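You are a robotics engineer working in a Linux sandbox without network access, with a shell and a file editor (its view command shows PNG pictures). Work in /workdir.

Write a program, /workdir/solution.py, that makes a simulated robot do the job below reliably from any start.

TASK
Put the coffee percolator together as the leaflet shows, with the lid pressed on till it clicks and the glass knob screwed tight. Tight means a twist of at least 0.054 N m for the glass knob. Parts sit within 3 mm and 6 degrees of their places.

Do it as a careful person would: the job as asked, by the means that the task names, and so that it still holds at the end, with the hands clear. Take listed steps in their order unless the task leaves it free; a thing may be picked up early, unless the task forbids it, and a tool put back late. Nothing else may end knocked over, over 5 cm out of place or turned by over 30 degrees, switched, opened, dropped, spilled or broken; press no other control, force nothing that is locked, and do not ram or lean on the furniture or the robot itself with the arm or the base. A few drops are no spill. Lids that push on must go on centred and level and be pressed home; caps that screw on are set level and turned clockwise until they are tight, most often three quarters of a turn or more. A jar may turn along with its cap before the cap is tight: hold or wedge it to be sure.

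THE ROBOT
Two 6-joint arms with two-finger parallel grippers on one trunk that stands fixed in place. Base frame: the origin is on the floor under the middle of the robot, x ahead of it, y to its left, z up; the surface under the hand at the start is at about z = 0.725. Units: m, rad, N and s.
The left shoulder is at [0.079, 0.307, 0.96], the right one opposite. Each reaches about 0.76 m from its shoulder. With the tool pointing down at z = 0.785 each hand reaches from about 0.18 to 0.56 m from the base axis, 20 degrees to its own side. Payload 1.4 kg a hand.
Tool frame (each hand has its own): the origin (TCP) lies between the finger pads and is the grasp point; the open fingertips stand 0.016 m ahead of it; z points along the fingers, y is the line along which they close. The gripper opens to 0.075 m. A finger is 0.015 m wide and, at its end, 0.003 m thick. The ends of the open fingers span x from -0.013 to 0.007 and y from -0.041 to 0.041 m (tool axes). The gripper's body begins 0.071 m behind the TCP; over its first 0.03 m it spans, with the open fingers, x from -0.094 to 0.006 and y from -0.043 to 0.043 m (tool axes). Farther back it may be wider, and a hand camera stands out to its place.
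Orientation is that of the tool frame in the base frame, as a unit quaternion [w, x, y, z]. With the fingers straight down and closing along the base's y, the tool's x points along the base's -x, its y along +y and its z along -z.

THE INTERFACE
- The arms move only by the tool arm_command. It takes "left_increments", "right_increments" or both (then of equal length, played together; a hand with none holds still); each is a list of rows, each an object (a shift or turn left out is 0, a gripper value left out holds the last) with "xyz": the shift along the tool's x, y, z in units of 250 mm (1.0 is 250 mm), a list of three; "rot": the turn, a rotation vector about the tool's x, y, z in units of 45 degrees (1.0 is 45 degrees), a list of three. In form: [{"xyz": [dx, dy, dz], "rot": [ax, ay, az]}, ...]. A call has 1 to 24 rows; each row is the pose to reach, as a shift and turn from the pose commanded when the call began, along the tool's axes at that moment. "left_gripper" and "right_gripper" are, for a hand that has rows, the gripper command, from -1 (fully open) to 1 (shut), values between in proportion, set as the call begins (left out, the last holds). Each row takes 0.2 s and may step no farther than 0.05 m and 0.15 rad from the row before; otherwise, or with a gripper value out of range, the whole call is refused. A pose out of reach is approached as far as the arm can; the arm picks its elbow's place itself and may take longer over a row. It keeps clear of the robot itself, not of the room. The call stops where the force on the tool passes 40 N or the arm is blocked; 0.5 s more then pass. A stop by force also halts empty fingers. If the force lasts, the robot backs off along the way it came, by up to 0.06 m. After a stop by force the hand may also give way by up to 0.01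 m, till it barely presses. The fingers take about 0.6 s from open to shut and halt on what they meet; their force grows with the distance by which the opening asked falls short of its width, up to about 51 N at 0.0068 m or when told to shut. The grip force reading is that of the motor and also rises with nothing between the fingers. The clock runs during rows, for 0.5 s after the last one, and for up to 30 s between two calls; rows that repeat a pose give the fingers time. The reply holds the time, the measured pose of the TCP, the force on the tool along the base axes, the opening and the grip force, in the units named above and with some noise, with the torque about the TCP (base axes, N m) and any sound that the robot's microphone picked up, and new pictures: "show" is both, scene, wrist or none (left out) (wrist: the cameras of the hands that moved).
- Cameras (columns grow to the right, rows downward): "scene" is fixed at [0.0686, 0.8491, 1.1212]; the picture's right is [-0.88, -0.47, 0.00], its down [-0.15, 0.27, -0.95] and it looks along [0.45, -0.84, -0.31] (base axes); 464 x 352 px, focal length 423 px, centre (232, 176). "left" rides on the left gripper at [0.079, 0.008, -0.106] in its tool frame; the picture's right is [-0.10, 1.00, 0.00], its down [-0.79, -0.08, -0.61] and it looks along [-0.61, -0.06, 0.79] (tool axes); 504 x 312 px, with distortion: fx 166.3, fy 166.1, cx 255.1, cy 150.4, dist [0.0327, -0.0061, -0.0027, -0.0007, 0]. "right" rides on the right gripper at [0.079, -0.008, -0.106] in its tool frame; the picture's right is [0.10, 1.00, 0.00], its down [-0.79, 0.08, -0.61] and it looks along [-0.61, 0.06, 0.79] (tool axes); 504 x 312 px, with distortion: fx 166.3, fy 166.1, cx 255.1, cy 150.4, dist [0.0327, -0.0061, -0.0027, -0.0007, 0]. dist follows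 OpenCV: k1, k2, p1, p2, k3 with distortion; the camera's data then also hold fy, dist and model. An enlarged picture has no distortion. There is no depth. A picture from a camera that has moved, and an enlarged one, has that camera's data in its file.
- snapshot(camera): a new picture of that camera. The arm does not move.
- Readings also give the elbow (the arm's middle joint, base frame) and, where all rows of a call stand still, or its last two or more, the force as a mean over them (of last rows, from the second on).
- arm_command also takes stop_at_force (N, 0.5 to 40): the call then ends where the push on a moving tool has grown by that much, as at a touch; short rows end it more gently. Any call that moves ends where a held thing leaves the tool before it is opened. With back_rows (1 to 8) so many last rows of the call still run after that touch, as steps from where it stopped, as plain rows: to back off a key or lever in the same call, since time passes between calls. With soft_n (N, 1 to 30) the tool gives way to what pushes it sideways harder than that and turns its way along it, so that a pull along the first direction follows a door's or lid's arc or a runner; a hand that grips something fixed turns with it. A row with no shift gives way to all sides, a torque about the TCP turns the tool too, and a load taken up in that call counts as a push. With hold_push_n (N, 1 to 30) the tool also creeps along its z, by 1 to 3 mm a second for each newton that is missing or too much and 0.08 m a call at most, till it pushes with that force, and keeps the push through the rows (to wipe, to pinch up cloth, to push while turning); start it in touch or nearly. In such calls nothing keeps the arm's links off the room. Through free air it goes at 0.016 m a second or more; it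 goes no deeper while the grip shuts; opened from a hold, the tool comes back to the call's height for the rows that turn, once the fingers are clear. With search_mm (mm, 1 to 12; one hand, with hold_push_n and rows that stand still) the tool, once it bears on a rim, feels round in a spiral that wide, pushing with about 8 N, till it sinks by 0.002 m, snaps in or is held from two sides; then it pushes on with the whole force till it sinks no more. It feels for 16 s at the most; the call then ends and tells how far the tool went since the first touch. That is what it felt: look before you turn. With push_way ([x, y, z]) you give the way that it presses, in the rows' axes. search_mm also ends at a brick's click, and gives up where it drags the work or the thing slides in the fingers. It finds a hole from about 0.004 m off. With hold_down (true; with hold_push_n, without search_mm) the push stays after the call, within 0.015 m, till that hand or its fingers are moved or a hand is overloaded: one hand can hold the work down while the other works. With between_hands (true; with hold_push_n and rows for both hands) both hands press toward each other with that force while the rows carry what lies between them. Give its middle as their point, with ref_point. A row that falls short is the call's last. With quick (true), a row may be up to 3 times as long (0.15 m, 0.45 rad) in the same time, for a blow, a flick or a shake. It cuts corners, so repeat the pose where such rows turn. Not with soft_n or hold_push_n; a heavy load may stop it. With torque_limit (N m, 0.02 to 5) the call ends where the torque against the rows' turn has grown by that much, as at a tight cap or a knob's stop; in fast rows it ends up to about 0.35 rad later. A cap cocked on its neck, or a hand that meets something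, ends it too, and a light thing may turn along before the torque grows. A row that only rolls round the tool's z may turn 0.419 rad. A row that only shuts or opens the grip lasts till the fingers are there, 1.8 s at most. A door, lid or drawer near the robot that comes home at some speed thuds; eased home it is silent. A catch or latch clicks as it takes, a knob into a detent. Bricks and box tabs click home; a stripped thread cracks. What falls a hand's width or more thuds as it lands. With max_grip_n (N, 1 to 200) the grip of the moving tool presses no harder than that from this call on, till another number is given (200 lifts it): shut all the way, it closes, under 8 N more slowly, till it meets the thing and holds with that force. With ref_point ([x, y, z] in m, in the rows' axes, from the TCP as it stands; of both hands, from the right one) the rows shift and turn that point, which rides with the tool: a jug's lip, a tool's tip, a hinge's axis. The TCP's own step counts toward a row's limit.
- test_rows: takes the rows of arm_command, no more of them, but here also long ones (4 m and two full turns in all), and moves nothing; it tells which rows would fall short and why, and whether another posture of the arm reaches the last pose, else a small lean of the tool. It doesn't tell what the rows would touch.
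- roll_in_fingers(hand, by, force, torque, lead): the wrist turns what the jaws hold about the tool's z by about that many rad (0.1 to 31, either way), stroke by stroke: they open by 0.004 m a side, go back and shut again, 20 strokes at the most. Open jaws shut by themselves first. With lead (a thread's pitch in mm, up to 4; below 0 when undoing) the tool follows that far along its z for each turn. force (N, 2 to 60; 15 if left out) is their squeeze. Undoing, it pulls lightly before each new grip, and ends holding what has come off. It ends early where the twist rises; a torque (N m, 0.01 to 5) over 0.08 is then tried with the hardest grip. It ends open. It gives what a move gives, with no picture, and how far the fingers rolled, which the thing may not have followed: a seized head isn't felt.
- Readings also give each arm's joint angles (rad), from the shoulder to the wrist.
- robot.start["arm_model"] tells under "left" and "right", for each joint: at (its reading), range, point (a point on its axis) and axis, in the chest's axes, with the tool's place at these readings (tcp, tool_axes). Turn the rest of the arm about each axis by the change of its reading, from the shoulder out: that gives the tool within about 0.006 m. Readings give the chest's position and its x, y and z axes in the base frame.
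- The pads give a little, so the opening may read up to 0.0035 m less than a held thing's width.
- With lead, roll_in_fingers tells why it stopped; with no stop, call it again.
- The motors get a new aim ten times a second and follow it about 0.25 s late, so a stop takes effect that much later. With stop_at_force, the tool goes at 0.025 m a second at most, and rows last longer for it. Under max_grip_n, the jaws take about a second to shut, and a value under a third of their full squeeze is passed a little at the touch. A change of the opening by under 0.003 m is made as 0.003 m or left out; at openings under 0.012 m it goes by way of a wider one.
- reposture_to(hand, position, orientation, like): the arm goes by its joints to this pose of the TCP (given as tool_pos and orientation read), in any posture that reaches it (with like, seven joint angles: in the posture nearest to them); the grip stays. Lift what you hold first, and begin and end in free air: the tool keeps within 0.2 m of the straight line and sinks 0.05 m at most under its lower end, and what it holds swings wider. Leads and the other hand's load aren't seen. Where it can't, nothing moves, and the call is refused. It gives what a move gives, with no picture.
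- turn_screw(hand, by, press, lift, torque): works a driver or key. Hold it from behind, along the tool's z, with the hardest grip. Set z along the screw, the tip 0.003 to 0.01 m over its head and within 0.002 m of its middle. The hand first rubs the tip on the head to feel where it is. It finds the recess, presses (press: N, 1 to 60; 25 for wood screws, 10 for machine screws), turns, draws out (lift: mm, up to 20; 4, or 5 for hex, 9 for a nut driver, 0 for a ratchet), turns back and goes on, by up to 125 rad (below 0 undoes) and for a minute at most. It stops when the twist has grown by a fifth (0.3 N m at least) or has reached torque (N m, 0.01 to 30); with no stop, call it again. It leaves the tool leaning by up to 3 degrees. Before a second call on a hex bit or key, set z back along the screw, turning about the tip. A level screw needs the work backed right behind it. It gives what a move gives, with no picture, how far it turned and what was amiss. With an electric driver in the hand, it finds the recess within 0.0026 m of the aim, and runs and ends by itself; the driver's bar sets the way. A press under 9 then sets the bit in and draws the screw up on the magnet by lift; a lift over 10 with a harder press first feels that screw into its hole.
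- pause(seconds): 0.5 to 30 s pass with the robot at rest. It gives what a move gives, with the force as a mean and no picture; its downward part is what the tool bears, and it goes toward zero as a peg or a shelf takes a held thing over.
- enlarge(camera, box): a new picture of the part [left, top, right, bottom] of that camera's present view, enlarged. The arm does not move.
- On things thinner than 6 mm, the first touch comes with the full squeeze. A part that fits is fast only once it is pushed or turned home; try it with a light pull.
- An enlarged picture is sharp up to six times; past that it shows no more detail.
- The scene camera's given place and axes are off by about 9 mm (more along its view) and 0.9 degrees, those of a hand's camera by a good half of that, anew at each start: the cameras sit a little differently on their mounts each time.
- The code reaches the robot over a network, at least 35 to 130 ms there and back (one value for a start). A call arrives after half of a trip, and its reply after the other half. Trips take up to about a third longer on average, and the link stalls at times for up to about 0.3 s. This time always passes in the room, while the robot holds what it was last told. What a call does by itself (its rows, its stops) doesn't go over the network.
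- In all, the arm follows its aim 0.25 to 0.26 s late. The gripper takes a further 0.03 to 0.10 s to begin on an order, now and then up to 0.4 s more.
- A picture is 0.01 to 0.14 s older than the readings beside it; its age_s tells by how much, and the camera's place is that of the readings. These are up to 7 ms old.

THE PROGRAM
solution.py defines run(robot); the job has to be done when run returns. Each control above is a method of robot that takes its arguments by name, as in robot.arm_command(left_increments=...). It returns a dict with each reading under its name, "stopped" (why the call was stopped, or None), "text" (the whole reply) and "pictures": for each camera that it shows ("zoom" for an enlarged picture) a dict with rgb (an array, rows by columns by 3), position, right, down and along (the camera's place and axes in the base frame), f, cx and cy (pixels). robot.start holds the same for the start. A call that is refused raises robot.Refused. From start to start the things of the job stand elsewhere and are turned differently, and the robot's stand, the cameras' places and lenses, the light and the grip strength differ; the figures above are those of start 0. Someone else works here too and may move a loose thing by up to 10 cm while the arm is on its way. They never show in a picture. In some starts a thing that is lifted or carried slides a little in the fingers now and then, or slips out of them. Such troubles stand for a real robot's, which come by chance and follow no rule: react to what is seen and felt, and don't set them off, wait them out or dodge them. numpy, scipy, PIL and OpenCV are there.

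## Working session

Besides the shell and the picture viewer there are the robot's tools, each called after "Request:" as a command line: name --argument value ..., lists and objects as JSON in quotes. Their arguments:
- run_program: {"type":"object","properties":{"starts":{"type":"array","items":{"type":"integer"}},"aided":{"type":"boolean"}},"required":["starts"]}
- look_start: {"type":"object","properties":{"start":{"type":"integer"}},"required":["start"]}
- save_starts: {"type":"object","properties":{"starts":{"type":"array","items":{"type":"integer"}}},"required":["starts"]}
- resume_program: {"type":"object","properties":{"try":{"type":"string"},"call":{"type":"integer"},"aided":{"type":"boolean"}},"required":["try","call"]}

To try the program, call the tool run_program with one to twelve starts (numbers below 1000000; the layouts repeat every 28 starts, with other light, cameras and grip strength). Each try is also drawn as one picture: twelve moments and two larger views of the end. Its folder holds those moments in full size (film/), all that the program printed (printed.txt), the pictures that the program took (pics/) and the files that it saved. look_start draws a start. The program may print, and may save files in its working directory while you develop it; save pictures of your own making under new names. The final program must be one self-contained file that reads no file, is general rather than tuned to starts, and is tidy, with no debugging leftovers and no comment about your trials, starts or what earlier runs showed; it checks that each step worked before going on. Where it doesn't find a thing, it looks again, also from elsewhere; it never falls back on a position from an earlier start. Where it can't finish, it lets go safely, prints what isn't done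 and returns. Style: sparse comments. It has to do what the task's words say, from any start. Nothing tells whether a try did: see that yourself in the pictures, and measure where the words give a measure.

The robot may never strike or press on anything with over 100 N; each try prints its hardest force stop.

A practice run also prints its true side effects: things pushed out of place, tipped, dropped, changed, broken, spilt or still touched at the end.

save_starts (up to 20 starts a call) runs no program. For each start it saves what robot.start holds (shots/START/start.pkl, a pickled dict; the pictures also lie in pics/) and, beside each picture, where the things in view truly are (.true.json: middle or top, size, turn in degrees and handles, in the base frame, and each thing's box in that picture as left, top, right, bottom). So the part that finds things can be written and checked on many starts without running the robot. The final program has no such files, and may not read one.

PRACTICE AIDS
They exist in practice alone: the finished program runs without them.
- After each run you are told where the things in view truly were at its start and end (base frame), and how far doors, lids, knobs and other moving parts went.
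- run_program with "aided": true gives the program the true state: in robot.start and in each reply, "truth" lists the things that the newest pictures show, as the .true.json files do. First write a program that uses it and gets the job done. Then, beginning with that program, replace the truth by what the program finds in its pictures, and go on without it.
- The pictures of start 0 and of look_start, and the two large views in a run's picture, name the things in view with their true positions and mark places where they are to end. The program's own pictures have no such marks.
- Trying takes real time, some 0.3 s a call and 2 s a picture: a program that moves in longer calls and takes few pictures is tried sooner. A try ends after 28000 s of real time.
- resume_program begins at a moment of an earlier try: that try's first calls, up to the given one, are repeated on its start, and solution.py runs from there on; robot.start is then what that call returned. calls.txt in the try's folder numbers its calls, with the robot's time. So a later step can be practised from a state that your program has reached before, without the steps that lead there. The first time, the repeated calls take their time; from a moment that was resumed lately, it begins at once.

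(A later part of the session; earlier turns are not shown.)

```bash
cd /workdir; cat src/e_world.py
```

```text
# ---------------------------------------------------------------- the table top

def signed_distance(mask):
    mask = mask.astype(np.uint8)
    return cv2.distanceTransform(mask, cv2.DIST_L2, 5) - cv2.distanceTransform(1 - mask, cv2.DIST_L2, 5)


def blobs(mask, least):
    count, labels, stats, _ = cv2.connectedComponentsWithStats(mask.astype(np.uint8))
    return [labels == k for k in np.argsort(-stats[1:, 4]) + 1 if stats[k, 4] >= least]


def opened(mask, size):
    return cv2.morphologyEx(mask.astype(np.uint8), cv2.MORPH_OPEN, cv2.getStructuringElement(cv2.MORPH_ELLIPSE, (size, size))) > 0


def board_coloured(tones):
    return np.minimum(tones[..., 1], tones[..., 2]) - tones[..., 0] > 0.12


class Table:
    """What lies on the table, seen from above."""

    def __init__(self, views):
        self.map = Map((0.16, -0.56), (0.94, 0.72), 2 * MM)
        self.tones, self.seen = self.map.mosaic(views)
        self.tones = cv2.GaussianBlur(self.tones, (0, 0), 1)
        red, green, blue = np.moveaxis(self.tones, 2, 0)
        bright = green > np.median(green[self.seen]) - 0.7
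        boards = np.zeros(red.shape, np.uint8)
        for blob in blobs(opened(board_coloured(self.tones) & bright, 7), 4000):
            corners = cv2.boxPoints(cv2.minAreaRect(cv2.findNonZero(blob.astype(np.uint8))))
            cv2.fillConvexPoly(boards, np.round(corners).astype(np.int32), 1)
        self.on_board = signed_distance(opened(boards, 13)) * self.map.step
        beakers = opened((green - blue > 0.75) | ((green - blue > 0.2) & (green - red > 0.12)), 9)
        self.beakers = beakers & (self.on_board < -0.02) & (self.map.xy[..., 1] < -0.25)
        self.off_beakers = -signed_distance(self.beakers) * self.map.step
        cv2.fillConvexPoly(boards, cv2.convexHull(cv2.findNonZero(boards)), 1)
        self.among_boards = signed_distance(boards) * self.map.step
        looks = np.dstack([red - green, green - blue, 0.3 * green])
        wood = norm(looks - np.median(looks[self.seen & (np.abs(self.among_boards + 0.03) < 0.02)], 0)) < 0.13
        top = blobs(opened(wood & self.seen, 5) | (self.among_boards > -6 * MM), 0)[0]
        self.top = np.logical_or.accumulate(np.logical_or.accumulate(top)[:, ::-1], 1)[:, ::-1] & self.seen

    def height(self, points, room=0.0):
        return np.where(self.map.pick(self.on_board, points) > -room, BOARD, TABLE)

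    def offset(self, view, point, bodies):
        """The shift that brings the boards, as a close view shows them near this point, onto the map."""
        patch = Map(point[:2] - 0.05, point[:2] + 0.05, 2 * MM)
        mask, uv = view.unblocked(), view.project(patch.points(BOARD))
        for body in bodies:
            cv2.fillConvexPoly(mask, cv2.convexHull(view.project(body.hull()).astype(np.int32)), 0)
        seen = sample(mask, uv, cv2.INTER_NEAREST) > 0
        shifts = lattice([0.026, 0.026, 0], MM * 2)
        wrong = (self.map.pick(self.on_board, patch.points(BOARD)[seen] + shifts[:, None]) > 0) != board_coloured(sample(view.tones(2), uv))[seen]
        return shifts[np.argmin(wrong.sum(1) + (norm(shifts) / (3 * MM)) ** 2)]

    def rest(self, body):
        """The height of what this body rests on."""
        inside = self.map.pick(self.on_board, body.middle)
        if body.shape is STEM and body.lying:
            return float(self.height(body.p))
        if abs(inside) > body.shape.radius + 4 * MM or (abs(inside) > 4 * MM and not 6 < body.tilt < 45):
            return BOARD if inside > 0 else TABLE
        return TABLE if 6 < body.tilt < 45 or body.lowest < (TABLE + BOARD) / 2 else BOARD

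    def clearance(self, points, radii):
        """How far these balls are from the table and what stands fixed near it, and how far from the boards."""
        over_beakers = np.maximum(self.map.pick(self.off_beakers, points), points[..., 2] - TABLE - 0.095)
        over_boards = np.maximum(points[..., 2] - BOARD, -self.map.pick(self.on_board, points) - MM)
        return np.min([points[..., 2] - TABLE, over_beakers, off_robot(points)], 0) - radii, over_boards - radii


def off_robot(points):
    """How far these points are from the arms' bases and from the shelf that bears them."""
    x, y, z = np.moveaxis(points, -1, 0)
    return np.minimum(np.maximum(x - 0.175, z - 0.86), np.hypot(x - SHOULDER["left"][0], np.abs(y) - SHOULDER["left"][1]) - 0.05)


def hand_balls(gap):
    """Balls that cover the hand: their middles in the tool frame, and their radii."""
    balls = [(-0.044, 0, -0.18, 0.045), (-0.044, 0, -0.25, 0.045), (0.04, 0, -0.125, 0.025)]
    balls += [(0.097, y, -0.128, 0.022) for y in (-0.008, 0.008)]
    balls += [(x, y, z, 0.028) for x in (-0.068, -0.02) for y in (-0.022, 0.022) for z in (-0.09, -0.13)]
    for z in MM * np.array([16, 12, 7, 0, -8, -17, -28, -40, -52]):
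        far, near, thick = (np.interp(-z, -FINGER[:, 0], FINGER[:, k]) for k in (1, 2, 3))
        r = thick / 2
        for x in np.linspace(far + r, near - r, int((near - far) / (thick + 3 * MM)) + 2):
            balls += [(x, side * (gap / 2 + r), min(z, TIP[2] - r), r) for side in (-1, 1)]
    balls = np.array(balls)
    return balls[:, :3], balls[:, 3]


def gap_to(body, points, radii):
    return (body.distance(points) - radii).min(-1)


class World:
    """Where things are, and which poses of a hand are free."""

    def __init__(self):
        self.table = None
        self.bodies = {}
        self.fitted = []
        self.bare = np.float32(1)  # the least clutter yet seen at each place
        self.fittings = np.zeros((0, 4))  # balls on the pot's handle and spout, about its foot

    @property
    def pot(self):
        return self.bodies[POT]

    def move_pot(self, by):
        for shape in {POT, *self.fitted} & set(self.bodies):
            self.bodies[shape] = self.bodies[shape].shifted(by)

    def in_pot(self, point):
        return norm((point - self.pot.p)[:2]) < POT.radius

    def find_handle(self, views):
        """The handle is the dark bar that stands off the pot; the spout is opposite."""
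        ways = np.radians(np.arange(0, 360, 4))
        points = self.pot.p + level(ways)[:, None] * HANDLE[:, :1] + UP * HANDLE[:, 1:]
        total = count = 0
        for view in views:
            uv = view.project(points)
            rays = points[:, :, None] + unit(view.p - points)[:, :, None] * np.arange(0, 0.15, 0.01)[:, None]
            seen = (sample(view.unblocked(), uv, cv2.INTER_NEAREST) > 0) & (Body(COVERED, self.pot.p).distance(rays) > 0).all(2)
            total = total + seen * (sample(view.tones(1), uv).max(2) - np.median(view.tones(1)))
            count = count + seen
        way = ways[np.argmin(total.sum(1) / (count.sum(1) + 3))]
        self.fittings = np.array([[*(r * level(way) + z * UP), 0.013] for r, z in (*HANDLE, *SPOUT)])
        return way

    def seat(self, shape, over=0.0):
        return Body(shape, self.pot.at(SEAT[shape] + over))

    def around(self, shape):
        return [body for other, body in self.bodies.items() if other is not shape]

    def clearance(self, arm, points, radii, but=None, both=True):
        """For each set of balls, how far it stays from all things above the table."""
        free = np.full(points.shape[:-2], 0.1)
        for body in self.around(but):
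            near = norm(points - body.middle).min(-1) < body.shape.radius + body.shape.height / 2 + 0.08
            if near.any():
                free[near] = np.minimum(free[near], gap_to(body, points[near], radii))
        balls = self.fittings + np.r_[self.pot.p, 0] if POT in self.bodies else []
        if both:
            coarse = np.array([[-0.01, 0, -0.025], [-0.03, 0, -0.1], [0.08, 0, -0.125], [-0.044, 0, -0.22]])
            balls = [*balls, *np.c_[carried(arm.other.pose(), coarse), [0.05, 0.075, 0.04, 0.06]]]
        for *middle, radius in balls:
            free = np.minimum(free, (norm(points - middle) - radii).min(-1) - radius)
        return free

    def rate(self, arm, poses, gap, body=None, least=5 * MM, back=0.04):
        """The cost of each pose, infinite where the hand can't be or can't get there; body is the part between its fingers."""
        away = shifted(poses, back * retreat(poses))
        q = arm.calibration.joints(poses)
        margin = np.minimum(joint_margin(q), joint_margin(arm.calibration.joints(away)))
        cost = 0.25 * q[:, 5] ** 2 + 1.5 * (q[:, 4] - np.pi / 2) ** 2 + 3 * np.maximum(0.3 - margin, 0)
        cost += 100 * np.maximum(1 - q[:, 2], 0) ** 2
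        if body:
            cost += 40 * poses.R[:, 2, 1] ** 2 * body.lying + 8 * np.maximum(poses.R[:, 2, 2] + 0.85, 0)
        cost[(margin < 0.03) | (poses.R[:, 2, 2] > -0.2)] = np.inf
        middles, radii = hand_balls(gap)
        ample = radii + 0.3 * np.maximum(radii - 3 * MM, 0)  # the bulky parts lie far from what is aimed at
        for stage in ("table", "part", "things"):
            open_ = np.isfinite(cost)
            points = carried(Pose(poses.p[open_], poses.R[open_]), middles)
            if not open_.any():
                break
            if stage == "table":
                free, off_boards = np.min(self.table.clearance(points, ample), -1)
                cost[open_] += np.where((free < MM) | (off_boards < -4 * MM), np.inf, 1500 * np.maximum(1.5 * MM - off_boards, 0))
            elif stage == "part" and body and not arm.held:
                cost[open_] += np.where(gap_to(body, points, radii) < 0.7 * MM, np.inf, 0)
            elif stage == "things":
                free = self.clearance(arm, points, radii, body and body.shape, both=False)
                cost[open_] += np.where(free < least, np.inf, 100 * np.maximum(4 * least - free, 0))
                if back and not self.in_pot(body.middle):
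                    free = [self.clearance(arm, points + rise * UP, ample, body.shape, both=False) for rise in (0, 0.05)]
                    cost[open_] += 400 * np.maximum(0.012 - np.minimum(*free), 0)
        return cost

    def route(self, arm, goal, but=None):
        """Joint angles that lead clear of everything to this pose."""
        middles, radii = hand_balls(arm.gap())
        if arm.held:
            extra = np.vstack([arm.held.hull()[::2], np.linspace(arm.held.p, arm.held.top, 12)])
            middles, radii = np.vstack([middles, extra]), np.r_[radii, np.full(len(extra), 3 * MM)]

        def free(path):
            poses = [compose(arm.calibration.local, forward(arm.hand, q + arm.calibration.error(q))) for q in path]
            points = carried(Pose(np.array([p.p for p in poses]), np.array([p.R for p in poses])), middles)
            return np.minimum(self.clearance(arm, points, radii, but), np.min(self.table.clearance(points, radii), (0, -1)))

        def raised(pose, berth):
            steps, aside = [[arm.calibration.joints(pose)]], berth * unit((pose.p - self.pot.p) * [1, 1, 0])
            for rise in (0.03, 0.07, 0.12, 0.17, 0.23):
                inward = np.arange(0, 0.25, 0.01)[:, None] * -level(heading(arm.hand, pose.p))
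                q = arm.calibration.joints(Pose(pose.p + rise * UP + aside + inward, np.tile(pose.R, (len(inward), 1, 1))))
                if (joint_margin(q) > 0.04).any():
                    steps.append(steps[-1] + [q[np.argmax(joint_margin(q) > 0.04)]])
            return steps

        ends = free([arm.calibration.joints(pose) for pose in (arm.pose(), goal)])
        best, best_slack = None, -np.inf
        ways = [sorted((up + down[::-1] for up in raised(arm.pose(), a) for down in raised(goal, b)), key=len)
                for a, b in ((0, 0), (0, 0.03), (0.03, 0), (0.04, 0.04))]
        for stops in sum(ways, []):
            path = [q for a, b in zip(stops, stops[1:]) for q in arm.joint_path(a, b)]
            fine = np.vstack([np.linspace(a, b, 3, endpoint=False) for a, b in zip(stops[:1] + path, path)])
            moved = [np.abs(fine - end).max(1) for end in (stops[0], stops[-1])]
            need = np.minimum(0.02, np.minimum(*(end - 2 * MM + 0.03 * d for end, d in zip(ends, moved))))
            slack = (free(fine) - need).min()
            if slack > best_slack:
                best, best_slack = path, slack
            if slack >= 0:
                break
        if best_slack < -8 * MM:
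            raise Trouble("no clear way for the hand")
        return best

    def viewpoint(self, arm, point, distance, slant, but=None, ahead=(10, 16, 22), turned=0.0):
        """A pose whose camera sees this point from about this distance and angle to the vertical, and its cost."""
        ways, pitches, aheads = combinations(np.radians(np.arange(-100, 101, 20)), np.arange(-10, 61, 5), ahead)
        R = tool_axes(heading(arm.hand, point) + ways, pitches)
        rays = (R @ np.stack([-np.sin(np.radians(aheads)), 0 * aheads, np.cos(np.radians(aheads))], -1)[..., None])[..., 0]
        poses = Pose(point - distance * rays - R @ arm.calibration.mount().p, R)
        cost = self.rate(arm, poses, OPEN, least=0.02, back=0) + ((pitches + aheads - slant) / 12) ** 2 + 0.5 * (ways - turned) ** 2
        sight = point - rays[:, None] * np.linspace(0.03, distance, 30)[:, None]
        cost += 20 * (self.clearance(arm, sight, 0.0, but, both=False) < 0.012) * (but is not POT)
        k = np.argmin(cost)
        return Pose(poses.p[k], poses.R[k]), cost[k]


def retreat(pose):
    return unit(UP - 0.6 * pose.R[..., 2])


# ---------------------------------------------------------------- choosing grips and regrips

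LEANS = np.arange(-180, 180, 5)


def axes_about(axis, y):
    x = unit(np.cross(y, axis))
    return np.stack([x, np.cross(axis, x), axis], -1)


def holding(shape, grip, lean):
    """The part in the tool frame when it is taken at this grip, the tool leaning so from the part's axis."""
    height, _, depth = shape.grips[grip]
    height, axis = (shape.height / 2, np.eye(3)[1]) if height < 0 else (height, tool_axes(0.0, lean)[2])
    return Body(shape, TIP + [1.3 * MM - 0.25 * depth, 0, -depth] - height * axis, axis)


def endwise(held):
    return abs(held.axis[1]) > 0.7


def between_pads(held):
    """The held part set square between the pads."""
    axis = unit(held.axis * ([0, 1, 0] if endwise(held) else [1, 0, 1]))
    return Body(held.shape, held.middle * [1, 0, 1] - axis * held.shape.height / 2, axis)


def poses_for(held, body, step=15):
    """The tool poses, all round the body's axis, that bring what is held to it."""
    side = np.cross(UP, body.axis) if norm(body.axis[:2]) > 1e-6 else np.array([0, 1.0, 0])
    spins = turn(np.outer(np.radians(np.arange(0, 360, step)), UP))
    R = axes_about(body.axis, side) @ spins @ axes_about(held.axis, np.eye(3)[0 if endwise(held) else 1]).T
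    return Pose(body.p - R @ held.p, R)


def opening(shape, grip):
    return shape.grips[grip, 1] + 0.014


class Planner:
    """Finds the cheapest chain of grips and put-downs that ends with the left hand ready to fit a part."""

    def __init__(self, world, arms):
        self.world, self.arms = world, arms
        self.shunned = []  # where a put-down went wrong

    def costs(self, arm, body, back=0.04):
        """For each grip and lean, the cost of the best way to hold this body."""
        shape, costs = body.shape, []
        for grip in range(len(shape.grips)):
            options = [poses_for(holding(shape, grip, lean), body) for lean in LEANS]
            poses = Pose(*(np.concatenate(column) for column in zip(*options)))
            cost = self.world.rate(arm, poses, opening(shape, grip), body, back=back)
            costs.append(cost.reshape(len(LEANS), -1).min(1) + 0.5 * grip + REGRIP * (shape.grips[grip, 0] < 0))
        return np.array(costs)

    def fitting_costs(self, shape):
        arm = self.arms["left"]
        costs = self.costs(arm, self.world.seat(shape, STAGE[shape] - SEAT[shape]), back=0.0)
        costs[1 if shape is STEM else 2:] = np.inf
        return costs + np.where(np.abs(LEANS - 22) < 20, ((LEANS - 20) / 5) ** 2, np.inf)

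    def spots(self, shape, lying):
        """Free flat places for a put-down, the handiest first."""
        table = self.world.table
        points = table.map.points(TABLE)[::8, ::8].reshape(-1, 3)
        points[:, 2] = table.height(points)
        size = shape.radius + 0.012
        flat = np.minimum(table.map.pick(table.among_boards, points), np.abs(table.map.pick(table.on_board, points))) > size
        points = points[flat]
        free = self.world.clearance(self.arms["left"], points[:, None] + [[0, 0, 0.005], [0, 0, 0.1]], 0.0, shape, both=False)
        reach = [norm((points - SHOULDER[hand])[:, :2]) for hand in HANDS]
        cost = 30 * np.maximum(shape.radius + 0.07 - free, 0) + 8 * np.maximum(reach[0] - 0.42, 0) + 10 * np.maximum(0.3 - reach[0], 0)
        cost += 8 * np.maximum(reach[1] - 0.48, 0) * (shape is not STEM) + 15 * np.maximum(0.35 - points[:, 0], 0)
        cost += 1e3 * (free < shape.radius + 0.02) + sum(2 * (norm(points - spot) < 0.05) for spot in self.shunned)
        return [points[k] for k in peaks(-cost, points, 0.06, 3 if lying else 5) if cost[k] < 1e3]

    def rests(self, shape, lying):
        if not lying:
            return [Body(shape, spot) for spot in self.spots(shape, lying)]
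        bodies = []
        for spot in self.spots(shape, lying):
            for way in np.radians(np.arange(0, 360, 30)):
                body = laid(shape, spot, way, 98 if shape is STEM else 90)
                body = body.set_on(self.world.table.height(body.p))
                line = np.linspace(body.p, body.top, 12)
                if (self.world.table.map.pick(self.world.table.among_boards, line).min() > 0.01
                        and self.world.clearance(self.arms["left"], line[None], shape.radius, shape, both=False)[0] > 0.02):
                    bodies.append(body)
        return bodies

    def plan(self, body):
        """The arm, grip and lean to take this body with, and where to put it down (None: fit it now)."""
        shape = body.shape
        ends = [body, flipped(body)] if shape is SPRING and body.lying else [body]
        goal = {"left": self.fitting_costs(shape), "right": np.inf}
        places, tables = list(ends), [{hand: self.costs(arm, end) for hand, arm in self.arms.items()} for end in ends]
        for lying in (None, False, True):
            if lying is not None:
                rests = self.rests(shape, lying)
                places += rests
                tables += [{hand: self.costs(arm, rest) for hand, arm in self.arms.items()} for rest in rests]
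            slack = SLACK.get(shape, 0) // 5
            loose = [{hand: np.min([np.roll(c, k, 1) + abs(k) for k in range(-slack, slack + 1)], 0) for hand, c in t.items()} for t in tables]
            rest_cost = np.array([np.min(t["left"] + goal["left"]) for t in tables])
            for _ in range(3):
                onward = {hand: np.min([np.full_like(goal["left"], np.inf)] + [t[hand] + c + REGRIP for t, c in zip(loose, rest_cost)][len(ends):], 0)
                          for hand in HANDS}
                rest_cost = np.minimum(rest_cost, [min(np.min(t[hand] + onward[hand]) for hand in HANDS) for t in tables])
            if rest_cost[:len(ends)].min() < (REGRIP if lying is None else 4 * REGRIP if not lying else np.inf):
                break
        else:
            raise Trouble(f"no grip on the {shape.name}")
        first = int(np.argmin(rest_cost[:len(ends)]))
        options = [(tables[first]["left"] + goal["left"], "left", None)]
        options += [(tables[first][hand] + loose[k][hand] + rest_cost[k] + REGRIP, hand, places[k])
                    for k in range(len(ends), len(places)) for hand in HANDS]
        cost, hand, place = min(options, key=lambda option: option[0].min())
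        grip, lean = np.unravel_index(cost.argmin(), cost.shape)
        return ends[first], self.arms[hand], grip, LEANS[lean], place

    def way_out(self, arm):
        """A place where this hand can put down what it holds: upright if that can be, at worst where it was taken."""
        shape = arm.held.shape
        for lying in (False, True):
            for place in self.rests(shape, lying):
                if np.isfinite(self.world.rate(arm, poses_for(arm.held, place), arm.gap() + 0.009, place)).any():
                    return place
        return arm.taken


REGRIP = 6.0


def flipped(body):
    return Body(body.shape, body.top, -body.axis, body.score)


def laid(shape, middle, way, tilt):
    """A part at rest over this spot, its top tilted this way."""
    axis = np.sin(np.radians(tilt)) * level(way) + np.cos(np.radians(tilt)) * UP
    return Body(shape, middle - axis * shape.height / 2, axis).set_on(middle[2])
```

```bash
cd /workdir; cat src/d_arm.py; cat x_run.py x_full.py nt.sh
```

```text
# ---------------------------------------------------------------- motion

OPEN = 0.075


class Arm:
    """One arm, moved in true poses."""

    def __init__(self, rig, hand):
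        self.rig, self.hand = rig, hand
        self.lens = rig.reply["pictures"][hand]
        self.bias = STILL  # from the readings to the tool's pose as the latest picture gives it
        self.calibration = Calibration(hand, compose(invert(self.read()), camera_pose(self.lens)))
        self.held = None  # a body in the tool frame
        self.taken = None  # the same where it was picked up

    @property
    def other(self):
        return next(arm for arm in self.rig.arms.values() if arm is not self)

    def reading(self, name):
        return self.rig.reply[f"{self.hand}_{name}"]

    def read(self):
        w, x, y, z = self.reading("orientation")
        return compose(Pose(np.array(self.reading("tool_pos"), float), Rotation.from_quat([x, y, z, w]).as_matrix()), self.bias)

    def pose(self):
        return self.calibration.true(self.read())

    def gap(self):
        return self.reading("finger_gap")

    def load(self):
        return self.held.moved(self.pose())

    def rows(self, path):
        """Rows that lead from the present reading through these joint angles."""
        here = invert(self.read())
        steps = [compose(here, forward(self.hand, q)) for q in path]
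        return [{"xyz": (s.p / 0.25).tolist(), "rot": (rotvec(s.R) / (np.pi / 4)).tolist()} for s in steps]

    def command(self, rows, **options):
        return self.rig.call("arm_command", **{f"{self.hand}_increments": rows}, **options)

    def follow(self, path):
        for k in range(0, len(path), 24):
            stopped = self.command(self.rows(path[k:k + 24]))["stopped"]
            if stopped:
                raise Trouble(stopped)
        short = compose(invert(self.read()), forward(self.hand, path[-1]))
        if norm(short.p) > 0.03 or norm(rotvec(short.R)) > 0.2:
            raise Trouble("the hand fell short")

    def joint_path(self, a, b, step=0.03):
        poses = [forward(self.hand, q) for q in np.linspace(a, b, 5)]
        rate = max(max(norm(v.p - u.p) / step, norm(rotvec(u.R.T @ v.R)) / 0.11) for u, v in zip(poses, poses[1:]))
        return list(np.linspace(a, b, int(4 * rate) + 2)[1:])

    def move(self, goal, step=0.015):
        """Go in a straight line."""
        p, R = self.pose()
        spin = rotvec(R.T @ goal.R)
        n = int(max(norm(goal.p - p) / step, norm(spin) / 0.1)) + 1
        poses = [Pose(p + (goal.p - p) * k / n, R @ turn(spin * k / n)) for k in range(1, n + 1)]
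        self.follow([self.calibration.joints(pose) for pose in poses])

    def settle(self, goal, tolerance=0.5 * MM, step=0.015, point=np.zeros(3)):
        """Bring this point of the tool to its goal. The joints stick and slip, so small errors are taken by halves."""
        for k in range(6):
            here = self.pose()
            miss, spin = carried(goal, point[None])[0] - carried(here, point[None])[0], rotvec(here.R.T @ goal.R)
            if norm(miss * [1, 1, 0.5]) < tolerance and norm(spin) < 0.02:
                return
            if k > 1 and norm(miss) > 6 * MM:
                self.move(shifted(here, -2 * miss))
                raise Trouble("the hand is held up")
            share = 1 if norm(miss) > 2.5 * MM else 0.55
            self.move(Pose(here.p + share * (goal.p - here.p), here.R @ turn(share * spin)), step)

    def press(self, force, rows=5, way=-UP):
        reply = self.command([{}] * rows, hold_push_n=force, push_way=(way @ self.pose().R).tolist())
        note('press', force, reply['stopped'], self.pose().p, self.reading('ft_force'), reply.get('heard'))
        return reply

    def touch_down(self):
        """Sink gently until something bears the hand."""
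        for rows in (20, 12, 12):
            before = self.pose().p[2]
            self.press(2, rows)
            if before - self.pose().p[2] < 0.55 * MM * rows:
                return

    def grip(self, gap, force=200):
        command = float(np.clip(1 - 2 * gap / OPEN, -1, 1))
        self.command([{}] * 6, **{f"{self.hand}_gripper": command}, max_grip_n=force)

    def view(self, picture):
        view = View(picture, self.calibration, self.gap())
        view.other_hand = self.other.pose(), self.other.gap()
        self.bias = STILL
        self.bias = compose(invert(self.read()), view.read)
        return view

    def snapshot(self):
        return self.view(self.rig.call("snapshot", camera=self.hand)["pictures"][self.hand])

    def zoom(self, points, room=0.0):
        """An enlarged picture that holds these points, with some room around them."""
        wide = View(self.lens, self.calibration, self.gap())
        wide.read = self.read()
        wide.place()
        points = np.atleast_2d(points)
        uv, pad = wide.project(points), room / abs(wide.pixel(points.mean(0)))
        low, high = np.clip(uv.min(0) - pad, 0, wide.size), np.clip(uv.max(0) + pad, 0, wide.size)
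        half = wide.size / 2 * np.clip(((high - low) / wide.size).max(), 1 / 6, 1)
        middle = np.clip((low + high) / 2, half, wide.size - half)
        box = [int(round(v)) for v in (*(middle - half), *(middle + half))]
        return self.view(self.rig.call("enlarge", camera=self.hand, box=box)["pictures"]["zoom"])

    def correct(self, motion):
        """Take up what was learnt about where the hand truly is."""
        self.calibration.local = compose(motion, self.calibration.local)

    def move_on(self):
        """Drop the corrections that held only at the last place of work."""
        self.calibration.local = STILL


class Rig:
    """The robot with its latest readings."""

    def __init__(self, robot):
        self.robot, self.reply = robot, robot.start
        self.arms = {hand: Arm(self, hand) for hand in HANDS}

    def call(self, name, **arguments):
        try:
            reply = getattr(self.robot, name)(**arguments)
        except self.robot.Refused as refusal:
            raise Trouble(str(refusal)) from refusal
        if "left_tool_pos" in reply:
            self.reply = reply
        return reply

    def move_both(self, goals):
        for _ in range(4):
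            paths = {arm: arm.joint_path(inverse(arm.hand, arm.read()), arm.calibration.joints(goal)) for arm, goal in goals.items()}
            n = max(len(path) for path in paths.values()) + 1
            rows = {f"{arm.hand}_increments": arm.rows((path + path[-1:] * n)[:min(n, 24)]) for arm, path in paths.items()}
            if self.call("arm_command", **rows)["stopped"]:
                raise Trouble("an arm was stopped on its way")
            if n <= 24:
                return


# Where the hands look from: reach, bearing away from the middle (degrees), height, pitch, roll.
SURVEY = [(0.22, 0, 0.95, -8, 0), (0.24, -30, 0.94, 10, 55), (0.36, -20, 0.94, -3, 0), (0.46, -8, 0.95, 16, -35),
          (0.40, 2, 1.00, 12, 0), (0.45, 12, 0.94, 12, 35), (0.35, 16, 0.94, -3, 0), (0.27, 18, 0.95, 20, -55)]
PARK = (0.24, 12, 0.98, 5, 0)


def survey_pose(hand, reach, bearing, height, pitch, roll):
    side = 1 if hand == "left" else -1
    way = np.radians(bearing) * side
    return Pose(SHOULDER[hand] * [1, 1, 0] + reach * level(way) + height * UP, tool_axes(way, pitch, roll * side))
from x_data import *
import core,os,traceback
import builtins
def print(*a,**k):
    with open('notes.txt','a') as f: builtins.print(*a,file=f)
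core.print=print
N=[0]; T0=time.time(); ROBOT=[None]; JOB=[None]
SHORT={v:k for k,v in SH.items()}; SHORT[COVERED]='pot'
import copy as _cp
def pack(v):
    v=_cp.copy(v); v.smoothed={}; v.layers=None; v.calibration=None; return v
def views_of(path):
    f=open(path,'rb'); out=[]
    for _ in range(5000):
        try: e=pickle.load(f)
        except Exception: break
        out.append(e)
    return out
def fill(vs):
    vs=[_cp.copy(v) for v in vs]
    for v in vs: v.layers=log_tones(v.rgb); v.smoothed={}
    return vs
def note(*w):
    r=ROBOT[0]; head=f'[{r.n} {time.time()-T0:.0f}s]'; J=JOB[0]; os.makedirs('ov',exist_ok=True)
    if len(w)>=5 and isinstance(w[3],Body):
        tag,hand,vs,b,g=w[:5]; vs=vs if isinstance(vs,list) else [vs]; N[0]+=1
        way=turn(UP*heading('left',b.p))
        if tag!='pot' or N[0]%4==0:
            with open('views.pkl','ab') as f: pickle.dump((N[0],r.n,tag,hand,[pack(v) for v in vs],b,g,J.world.around(b.shape),r.truth.get(NAMES[SHORT[b.shape]]),J.world.table.height(b.middle)),f)
        print(head,f'#{N[0]}',tag,hand,SHORT[b.shape],'sc %.2f'%b.score,'d',((b.middle-g.middle)@way*1000).round(1),'da %.1f'%angle(b.axis,g.axis),'tilt %.1f'%b.tilt,*w[5:])
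        for k,v in enumerate(vs): cv2.imwrite(f'ov/{N[0]:03d}{"ab"[k]}_{tag}.jpg',draw(v,[b]))
    elif w[0]=='stock':
        T=J.world.table; im=np.clip((np.exp(T.tones)-20),0,255); im=(255*(im/255)**.7*(.4+.6*T.top[...,None])).astype(np.uint8)
        uv=lambda p:tuple(((p[:2]-T.map.low)/T.map.step).astype(int)[::-1].tolist())
        for s,b in J.world.bodies.items():
            cv2.circle(im,uv(b.p),int(s.radius/.002)+2,(255,0,0),1); cv2.line(im,uv(b.p),uv(b.top),(255,0,0))
        for f in J.world.fittings[:6]: cv2.circle(im,uv(J.world.pot.p+f[:3]),3,(0,0,255),1)
        N[0]+=1; cv2.imwrite(f'ov/{N[0]:03d}_stock.jpg',im[::-1,::-1,::-1])
        print(head,f'#{N[0]} stock',*[f'{SHORT[s]} {b.middle[:2].round(3)}'+(' t%.0f'%b.tilt if b.tilt>20 else '') for s,b in J.world.bodies.items()])
    elif w[0]=='fitted':
        if r.truth: tell(SHORT[w[1]])
    elif w[0]=='TROUBLE':
        checkpoint(J,f'T{r.n}'); print(head,*w); (not isinstance(w[1],Trouble)) and print(traceback.format_exc())
    elif w[0]=='=====':
        print(head,*w); checkpoint(J,w[1].split()[-1])
    else: print(head,*[np.round(x,4) if isinstance(x,(float,np.ndarray)) else x for x in w])
core.note=note
def tell(n):
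    r=ROBOT[0]; T=r.truth
    if NAMES[n] not in T: return
    a=T[NAMES[n]]; p=T[NAMES['pot']]
    print('   TRUTH',n,((np.array(a['centre'])-p['centre'])[:2]*1000-[3.6]*level(np.radians(p['yaw']))[:2]*-1).round(0),(np.array(a['foot_top_z'])-.725)*1000,'tilt',a['tilt'],'yaw',a['yaw'],'pot',p['centre'],p['yaw'],p['tilt'])
def begin(robot,limit=1500):
    ROBOT[0]=robot=Rec(robot,limit); JOB[0]=Job(robot); return robot,JOB[0]
import copyreg
def _shape(n): return getattr(core,n)
copyreg.pickle(Shape,lambda s:(_shape,(next(k for k,v in vars(core).items() if v is s),)))
def checkpoint(J,name,extra=None):
    r=J.rig.robot; J.rig.robot=None
    pickle.dump((J,extra),open(f'ck_{name}.pkl','wb')); J.rig.robot=r
def restore(robot,path,limit=1500):
    ROBOT[0]=robot=Rec(robot,limit); J,extra=pickle.load(open(path,'rb')); J.rig.robot=robot; JOB[0]=J; return robot,J,extra

class Replay:
    Refused=type('Refused',(Exception,),{})
    def __init__(s,run,n): s.L=load(run); s.n=n; s.truth={}; s.start=s.L[0][2]
    def __getattr__(s,name):
        def f(**k):
            s.n+=1
            if s.n>=len(s.L) or s.L[s.n][0]!=name: raise KeyboardInterrupt((s.n,name))
            for t in s.L[s.n][2].get('truth') or []: s.truth[t['name']]=t
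            return s.L[s.n][2]
        return f
def replay(run,ck,n,to='/tmp/rp'):
    run=os.path.abspath('/workdir/runs/'+run); os.makedirs(to,exist_ok=True); os.chdir(to); open('notes.txt','w')
    J,_=pickle.load(open(f'{run}/ck_{ck}.pkl','rb')); ROBOT[0]=J.rig.robot=Replay(run,n); JOB[0]=J; return J
from x_run import *
def run(robot):
    robot,J=begin(robot,3000)
    try: J.assemble(); builtins.print('done')
    except BaseException as e:
        print(traceback.format_exc()); builtins.print('FAILED',repr(e)[:150])
        if not isinstance(e,Exception): return
    J.stand_back()
    builtins.print('calls',robot.n,'troubles',open('notes.txt').read().count('TROUBLE'))
# usage: nt.sh run from to   (compact notes between two patterns)
sed -n "/$2/,/$3/p" runs/$1/notes.txt | grep -v -E "#[0-9]+ pot .* sc 0.[6-9]" | sed -E 's/ +/ /g; s/\[ /[/g; s/ \]/]/g; s/([0-9]\.[0-9])[0-9]{3}/\1/g; s/^\[([0-9]+) [0-9]+s\]/\1/' | cut -c1-${W:-150}
```

```bash
cd /workdir; for s in 38 34 41 33 30 31 36 37 67 57; do echo "== $s"; grep -E "TROUBLE|TRUTH" runs/029_start$s/notes.txt | sed -E 's/ +/ /g' | cut -c1-150; done
```

```text
== 38
 TRUTH stem [-1. 0.] [ 4. 146.] tilt 0 yaw 107.0 pot [0.502, 0.157, 0.792] 123.0 0
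 TRUTH spring [ 1. -1.] [65. 81.] tilt 0 yaw 70.0 pot [0.501, 0.158, 0.792] 123.0 0
 TRUTH basket [ 1. -1.] [ 81. 121.] tilt 0 yaw 73.0 pot [0.501, 0.158, 0.792] 123.0 0
 TRUTH disc [-0. 1.] [84. 95.] tilt 0 yaw 114.0 pot [0.52, 0.154, 0.792] 130.0 0
 TRUTH plate [1. 1.] [115. 133.] tilt 0 yaw -35.0 pot [0.52, 0.154, 0.792] 130.0 0
 TRUTH lid [-0. 1.] [128. 161.] tilt 0 yaw 164.0 pot [0.52, 0.154, 0.792] 130.0 0
== 34
 TRUTH stem [-2. 1.] [ 4. 146.] tilt 0 yaw 66.0 pot [0.419, 0.033, 0.792] 149.0 0
[108 372s] TROUBLE the spring is not where it was seen
[151 467s] TROUBLE the spring is not where it was seen
[208 594s] TROUBLE the spring is not where it was seen
[252 690s] TROUBLE the spring is not where it was seen
[313 827s] TROUBLE the spring is not where it was seen
[404 1052s] TROUBLE the spring is not where it was seen
== 41
 TRUTH stem [-1. 0.] [ 4. 146.] tilt 0 yaw 67.0 pot [0.456, 0.217, 0.792] 140.0 0
 TRUTH spring [-1. 1.] [65. 81.] tilt 0 yaw 139.0 pot [0.456, 0.217, 0.792] 140.0 0
 TRUTH basket [-1. 1.] [ 81. 121.] tilt 0 yaw 93.0 pot [0.456, 0.217, 0.792] 140.0 0
 TRUTH disc [-1. 2.] [84. 95.] tilt 0 yaw -129.0 pot [0.456, 0.217, 0.792] 140.0 0
 TRUTH plate [-1. 1.] [115. 133.] tilt 0 yaw 91.0 pot [0.456, 0.217, 0.792] 140.0 0
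 TRUTH lid [-1. 0.] [128. 161.] tilt 0 yaw -158.0 pot [0.456, 0.217, 0.792] 140.0 0
== 33
 TRUTH stem [-0. -1.] [ 4. 146.] tilt 0 yaw -61.0 pot [0.437, 0.166, 0.792] -78.0 0
 TRUTH spring [ 1. -1.] [65. 81.] tilt 0 yaw 54.0 pot [0.436, 0.166, 0.792] -78.0 0
 TRUTH basket [ 1. -1.] [ 81. 121.] tilt 0 yaw -38.0 pot [0.436, 0.166, 0.792] -78.0 0
 TRUTH disc [-0. 0.] [84. 95.] tilt 0 yaw -33.0 pot [0.436, 0.166, 0.792] -78.0 0
 TRUTH plate [ 1. -2.] [115. 133.] tilt 0 yaw 101.0 pot [0.436, 0.166, 0.792] -78.0 0
 TRUTH lid [-0. -1.] [128. 161.] tilt 0 yaw 145.0 pot [0.437, 0.166, 0.792] -78.0 0
== 30
 TRUTH stem [-1. 0.] [ 4. 146.] tilt 0 yaw 69.0 pot [0.541, 0.194, 0.792] -77.0 0
 TRUTH spring [-1. -1.] [65. 81.] tilt 0 yaw 100.0 pot [0.541, 0.194, 0.792] -77.0 0
 TRUTH basket [-0. 0.] [ 81. 121.] tilt 0 yaw 103.0 pot [0.541, 0.194, 0.792] -77.0 0
 TRUTH disc [-0. 0.] [84. 95.] tilt 0 yaw 16.0 pot [0.541, 0.194, 0.792] -77.0 0
 TRUTH plate [-0. 0.] [115. 133.] tilt 0 yaw 56.0 pot [0.541, 0.194, 0.792] -77.0 0
 TRUTH lid [ 1. -1.] [128. 161.] tilt 0 yaw 108.0 pot [0.541, 0.194, 0.792] -77.0 0
== 31
 TRUTH stem [-2. 1.] [ 4. 146.] tilt 0 yaw -95.0 pot [0.325, 0.09, 0.792] 173.0 0
 TRUTH spring [-1. 0.] [65. 81.] tilt 0 yaw 161.0 pot [0.325, 0.091, 0.792] 173.0 0
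 TRUTH basket [0. 1.] [ 81. 121.] tilt 0 yaw -103.0 pot [0.325, 0.091, 0.792] 173.0 0
 TRUTH disc [-1. 0.] [84. 95.] tilt 0 yaw -154.0 pot [0.325, 0.092, 0.792] 173.0 0
 TRUTH plate [-1. 0.] [115. 133.] tilt 0 yaw 66.0 pot [0.325, 0.092, 0.792] 173.0 0
 TRUTH lid [-1. 1.] [128. 161.] tilt 0 yaw -110.0 pot [0.325, 0.092, 0.792] 172.0 0
== 36
[52 304s] TROUBLE the pump stem is not where it was seen
 TRUTH stem [0. 1.] [ 4. 146.] tilt 0 yaw -167.0 pot [0.458, 0.106, 0.792] 31.0 0
[147 526s] TROUBLE the spring is not where it was seen
[185 611s] TROUBLE the spring is not where it was seen
[240 747s] TROUBLE the spring is not where it was seen
[298 871s] TROUBLE the spring is not where it was seen
 TRUTH spring [0. 2.] [65. 81.] tilt 0 yaw 4.0 pot [0.457, 0.107, 0.792] 31.0 0
 TRUTH basket [0. 1.] [ 81. 121.] tilt 0 yaw 171.0 pot [0.457, 0.107, 0.792] 31.0 0
 TRUTH disc [0. 1.] [84. 95.] tilt 0 yaw -134.0 pot [0.457, 0.107, 0.792] 31.0 0
 TRUTH plate [0. 1.] [115. 133.] tilt 0 yaw 66.0 pot [0.457, 0.107, 0.792] 31.0 0
 TRUTH lid [1. 1.] [128. 161.] tilt 0 yaw 11.0 pot [0.457, 0.107, 0.792] 30.0 0
== 37
 TRUTH stem [-0. 0.] [ 4. 146.] tilt 0 yaw -147.0 pot [0.519, 0.12, 0.792] 74.0 0
 TRUTH spring [-1. 0.] [65. 81.] tilt 0 yaw -96.0 pot [0.519, 0.12, 0.792] 74.0 0
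[178 540s] TROUBLE the basket is not where it was seen
 TRUTH basket [-0. 0.] [ 81. 121.] tilt 0 yaw 134.0 pot [0.519, 0.12, 0.792] 74.0 0
 TRUTH disc [-1. -1.] [84. 95.] tilt 0 yaw 57.0 pot [0.519, 0.12, 0.792] 74.0 0
 TRUTH plate [-1. 1.] [115. 133.] tilt 0 yaw -95.0 pot [0.519, 0.12, 0.792] 74.0 0
 TRUTH lid [-0. 0.] [128. 161.] tilt 0 yaw -62.0 pot [0.519, 0.12, 0.792] 74.0 0
== 67
 TRUTH stem [-1. 0.] [ 4. 146.] tilt 0 yaw 38.0 pot [0.515, 0.112, 0.792] 113.0 0
[180 576s] TROUBLE stopped in row 5 (left hand): the held thing left the tool; the commanded pose is now the measured one
 TRUTH spring [-1. 0.] [65. 81.] tilt 0 yaw 53.0 pot [0.515, 0.112, 0.792] 113.0 0
 TRUTH basket [-1. 1.] [ 81. 121.] tilt 0 yaw 54.0 pot [0.515, 0.112, 0.792] 113.0 0
 TRUTH disc [-1. 2.] [84. 95.] tilt 0 yaw -103.0 pot [0.515, 0.112, 0.792] 113.0 0
 TRUTH plate [-1. 0.] [115. 133.] tilt 0 yaw -97.0 pot [0.515, 0.112, 0.792] 113.0 0
 TRUTH lid [-0. 0.] [128. 161.] tilt 0 yaw 79.0 pot [0.515, 0.112, 0.792] 113.0 0
== 57
 TRUTH stem [-0. 1.] [ 4. 146.] tilt 0 yaw -46.0 pot [0.523, 0.08, 0.792] -74.0 0
 TRUTH spring [1. 1.] [65. 81.] tilt 0 yaw 11.0 pot [0.523, 0.08, 0.792] -74.0 0
 TRUTH basket [1. 1.] [ 81. 121.] tilt 0 yaw 34.0 pot [0.523, 0.08, 0.792] -74.0 0
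 TRUTH disc [1. 1.] [84. 95.] tilt 0 yaw 130.0 pot [0.523, 0.08, 0.792] -74.0 0
 TRUTH plate [-0. 1.] [115. 133.] tilt 0 yaw -107.0 pot [0.523, 0.08, 0.792] -74.0 0
 TRUTH lid [ 1. -0.] [128. 161.] tilt 0 yaw 33.0 pot [0.523, 0.08, 0.792] -74.0 0
```

```bash
cd /workdir; W=140 ./nt.sh 029_start38 "TRUTH basket" "TRUTH disc"; echo; grep -E "#[0-9]+ pot" runs/029_start38/notes.txt | sed -n '25,45p' | sed -E 's/ +/ /g'| cut -c1-110; echo ======; W=140 ./nt.sh 029_start36 "stock" "TRUTH spring" | grep -E "stock|examine|TROUBLE|sight|plan"
```

```text
 TRUTH basket [1. -1.] [81. 121.] tilt 0 yaw 73.0 pot [0.501, 0.158, 0.792] 123.0 0
229 ===== filter disc
233 #80 examine right disc sc 0.87 d [-0.8 3.2 -2.8] da 1.4 tilt 1.4 [0.87]
233 offset [-2. -4. 0.] 32.0
233 plan right 0 20 (array([0.336, 0.144, 0.725]), array([0., 0., 1.]))
236 #81 sight right disc sc 0.86 d [2.3 1.2 -2.1] da 0.5 tilt 1.0
239 #82 sight right disc sc 0.72 d [-0.6 0.7 -0.2] da 0.1 tilt 1.0
241 gripped 23.8 [0.7 0.679 -0.4]
243 #83 held right disc sc 0.78 d [0.1 -0.2 1.9] da 0.4 tilt 0.7
245 #84 held right disc sc 0.78 d [0.2 -0.2 0.1] da 0.2 tilt 0.2
247 press 2 None [0.3 0.1 0.7] [-2.4, -3.4, 3.3] None
248 press 2 None [0.3 0.1 0.7] [-2.8, -4.9, 3.1] None
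248 put down [0.1 1.1 -2.345]
255 #85 examine left disc sc 0.90 d [4.2 -2.2 -0.9] da 0.3 tilt 0.3 [0.9]
255 offset [0. 0. 0.] -142.0
255 plan left 0 20 None
259 #86 sight left disc sc 0.68 d [43.6 3.9 8.6] da 2.4 tilt 2.7
263 #87 sight left disc sc 0.79 d [8.8 1.4 -7.8] da 2.6 tilt 0.3
268 gripped 22.6 [0.547 0.1 0.0]
270 #88 held left disc sc 0.81 d [1.3 0.1 -1.4] da 0.7 tilt 0.1
277 #93 held left disc sc 0.82 d [0.1 0. -0.1] da 0.1 tilt 0.4
277 #94 stem stem sc 0.76 d [-0.1 0. 0.3] da 0.2 tilt 0.4
282 #97 held left disc sc 0.78 d [-0.1 0.1 0.1] da 0.1 tilt 0.3
282 aim [-0.1 -1.3] 0.0 0.3
290 #100 held left disc sc 0.78 d [-0. 0. 0.] da 0.1 tilt 0.1
290 aim [0.8 -0.1] 0.9 0.1
297 #103 held left disc sc 0.78 d [-0. 0. 0.] da 0.1 tilt 0.1
297 aim [0.32 0.4] 0.704 0.0
303 #106 held left disc sc 0.79 d [0.1 -0. -0.] da 0.2 tilt 0.0
303 entered 132.4 [1.5 0.1] 0.0
315 foot [0.292 0.0 86.7]
322 #111 seated disc sc 0.87 d [-0.4 0.2 1.1] da 0.3 tilt 0.3
322 #112 stem stem sc 0.72 d [-0. 0.1 -0.2] da 0.1 tilt 0.4
 TRUTH disc [-0. 1.] [84. 95.] tilt 0 yaw 114.0 pot [0.52, 0.154, 0.792] 130.0 0

[169 540s] #47 pot right pot sc 0.80 d [ 0.1 1.3 -0.1] da 0.0 tilt 0.0
[170 542s] #48 pot left pot sc 0.86 d [-0.1 0.1 0.2] da 0.0 tilt 0.0
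[171 543s] #49 pot right pot sc 0.86 d [-0. -0.4 0.2] da 0.0 tilt 0.0
[189 588s] #56 pot left pot sc 0.83 d [-0.5 1.9 -3.6] da 0.8 tilt 0.8
[192 598s] #57 pot right pot sc 0.79 d [-1.8 3.5 -6.3] da 1.1 tilt 1.1
[193 601s] #58 pot left pot sc 0.83 d [-0.2 -0.2 -0.3] da 0.0 tilt 0.0
[194 603s] #59 pot right pot sc 0.84 d [ 0.3 0.4 -0.2] da 0.0 tilt 0.0
[200 617s] #62 pot left pot sc 0.82 d [-0.2 -1.4 0.2] da 0.0 tilt 0.0
[201 620s] #63 pot right pot sc 0.85 d [ 0.1 1.4 -0.1] da 0.0 tilt 0.0
[206 629s] #65 pot left pot sc 0.81 d [-0.1 -0.6 0.1] da 0.0 tilt 0.0
[207 631s] #66 pot right pot sc 0.85 d [0. 0.5 0.1] da 0.0 tilt 0.0
[209 637s] #68 pot left pot sc 0.82 d [ 0.1 -0.2 -0. ] da 0.0 tilt 0.0
[210 640s] #69 pot right pot sc 0.86 d [-0.1 0.1 -0.1] da 0.0 tilt 0.0
[214 650s] #71 pot left pot sc 0.84 d [-0.1 -0.3 0.2] da 0.0 tilt 0.0
[215 653s] #72 pot right pot sc 0.83 d [0.2 0.2 0.1] da 0.0 tilt 0.0
[226 679s] #74 pot left pot sc 0.87 d [ 0.7 -0.4 -0.6] da 0.5 tilt 0.5
[227 681s] #75 pot right pot sc 0.80 d [-0.4 0.3 0.1] da 0.1 tilt 0.1
[228 683s] #76 pot left pot sc 0.86 d [-0. 0.1 0.2] da 0.0 tilt 0.0
[229 685s] #77 pot right pot sc 0.84 d [-0. -0.4 0.2] da 0.0 tilt 0.0
[272 788s] #89 pot left pot sc 0.79 d [19.2 2.6 -3.9] da 0.5 tilt 0.5
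[275 801s] #90 pot right pot sc 0.79 d [-1.4 5.7 -6.9] da 1.2 tilt 1.2
======
38 #1 stock pot [0.449 0.115] basket [0.344 0.26] lid [0.62 -0.166] disc [0.384 -0.104] plate [0.468 0.464] stem [0.778 0.091] t103 knob [0.
42 #2 examine left stem sc 0.55 d [9. -18.1 4.4] da 24.7 tilt 98.3 [0.28 0.55]
45 #3 examine left stem sc 0.55 d [9. -18.1 4.4] da 24.7 tilt 98.3 [0.25 0.41]
45 plan left 4 150 (array([0.365, 0.429, 0.757]), array([0.5 , -0.86, -0.14]))
49 #4 sight left stem sc 0.39 d [1.9 -1.3 -0.8] da 0.6 tilt 98.2
52 #5 sight left stem sc 0.35 d [0.8 -1. 0.8] da 0.4 tilt 98.4
52 TROUBLE the pump stem is not where it was seen
82 #6 stock pot [0.451 0.113] basket [0.346 0.26] lid [0.622 -0.166] disc [0.384 -0.104] plate [0.466 0.464] stem [0.6 0.283] knob [0.342 -0
86 #7 examine left stem sc 0.77 d [-1.6 4.8 -5.3] da 2.4 tilt 1.1 [0.77 0.54]
86 plan left 0 25 None
90 #8 sight left stem sc 0.93 d [11.5 -0.9 -7.4] da 1.5 tilt 2.2
93 #9 sight left stem sc 0.92 d [1.1 1.4 -0.5] da 0.1 tilt 2.3
144 #24 examine left spring sc 0.34 d [14.9 -18.4 -1.] da 89.5 tilt 89.5 [0.13 0.34]
147 #25 examine left spring sc 0.34 d [14.9 -18.4 -1.] da 89.5 tilt 89.5 [0. 0.]
147 TROUBLE the spring is not where it was seen
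177 #26 stock pot [0.457 0.117] stem [0.456 0.118] basket [0.344 0.26] lid [0.622 -0.166] disc [0.384 -0.104] plate [0.466 0.462] knob [0.34
182 #27 examine left spring sc 0.09 d [-6.9 -9.5 -0.4] da 7.9 tilt 7.9 [0.09 0.03]
185 #28 examine left spring sc 0.09 d [-6.9 -9.5 -0.4] da 7.9 tilt 7.9 [0.08 0.11]
185 TROUBLE the spring is not where it was seen
216 #29 stock pot [0.449 0.114] stem [0.449 0.115] basket [0.346 0.262] lid [0.622 -0.166] disc [0.384 -0.104] plate [0.468 0.464] knob [0.3
227 #35 examine left spring sc 0.06 d [-23.2 19.6 -1.8] da 90.0 tilt 90.0 [0. 0.06]
230 #36 examine left spring sc 0.06 d [-23.2 19.6 -1.8] da 90.0 tilt 90.0 [0.01 0.03]
234 #37 examine left spring sc 0.09 d [-4.9 -10.6 -0.7] da 5.2 tilt 5.2 [0.09 0.04]
237 #38 examine left spring sc 0.09 d [-4.9 -10.6 -0.7] da 5.2 tilt 5.2 [0.08 0.11]
240 #39 examine left spring sc 0.43 d [15.9 13. 2.4] da 91.2 tilt 91.2 [0.02 0.43]
240 TROUBLE the spring is not where it was seen
271 #40 stock pot [0.451 0.113] stem [0.45 0.114] basket [0.346 0.26] lid [0.622 -0.166] disc [0.384 -0.104] plate [0.468 0.464] knob [0.342
275 #41 examine left spring sc 0.17 d [-17.3 -26.3 -3.6] da 90.1 tilt 90.1 [0.07 0.17]
278 #42 examine left spring sc 0.17 d [-17.3 -26.3 -3.6] da 90.1 tilt 90.1 [0.04 0.05]
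282 #43 examine left spring sc 0.09 d [3.8 -12.6 -4.2] da 5.5 tilt 5.5 [0.09 0.04]
285 #44 examine left spring sc 0.09 d [3.8 -12.6 -4.2] da 5.5 tilt 5.5 [0.07 0.04]
288 #45 examine left spring sc 0.34 d [5.2 -5.2 0.7] da 89.5 tilt 89.5 [0.2 0.34]
291 #46 examine left spring sc 0.34 d [5.2 -5.2 0.7] da 89.5 tilt 89.5 [0.11 0.07]
295 #47 examine left spring sc 0.27 d [9.5 10.6 6.5] da 91.5 tilt 91.5 [0.05 0.27]
298 #48 examine left spring sc 0.27 d [9.5 10.6 6.5] da 91.5 tilt 91.5 [0.04 0.09]
298 TROUBLE the spring is not where it was seen
329 #49 stock pot [0.456 0.117] stem [0.455 0.118] basket [0.344 0.26] lid [0.622 -0.166] disc [0.384 -0.106] plate [0.466 0.462] knob [0.34
340 #55 examine right spring sc 0.81 d [3.1 -3.3 0.7] da 2.6 tilt 2.6 [0.81 0.75]
343 #56 examine right spring sc 0.81 d [3.1 -3.3 0.7] da 2.6 tilt 2.6 [0.78 0.8]
343 plan right 0 25 (array([0.352, 0. , 0.725]), array([0., 0., 1.]))
346 #57 sight right spring sc 0.89 d [-2.2 -0.9 0.8] da 0.7 tilt 0.7
352 #58 sight right spring sc 0.89 d [0.6 -0.4 3.2] da 1.3 tilt 1.3
369 #61 examine left spring sc 0.77 d [8.4 14.5 -2.1] da 1.2 tilt 1.2 [0.77 0.29]
372 #62 examine left spring sc 0.84 d [7.7 14.4 -5.2] da 2.3 tilt 2.3 [0.84 0.7]
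372 plan left 0 20 None
375 #63 sight left spring sc 0.86 d [2.1 -2.8 -8.5] da 0.6 tilt 0.6
381 #64 sight left spring sc 0.93 d [5.1 0.4 3.] da 1.6 tilt 1.6
```

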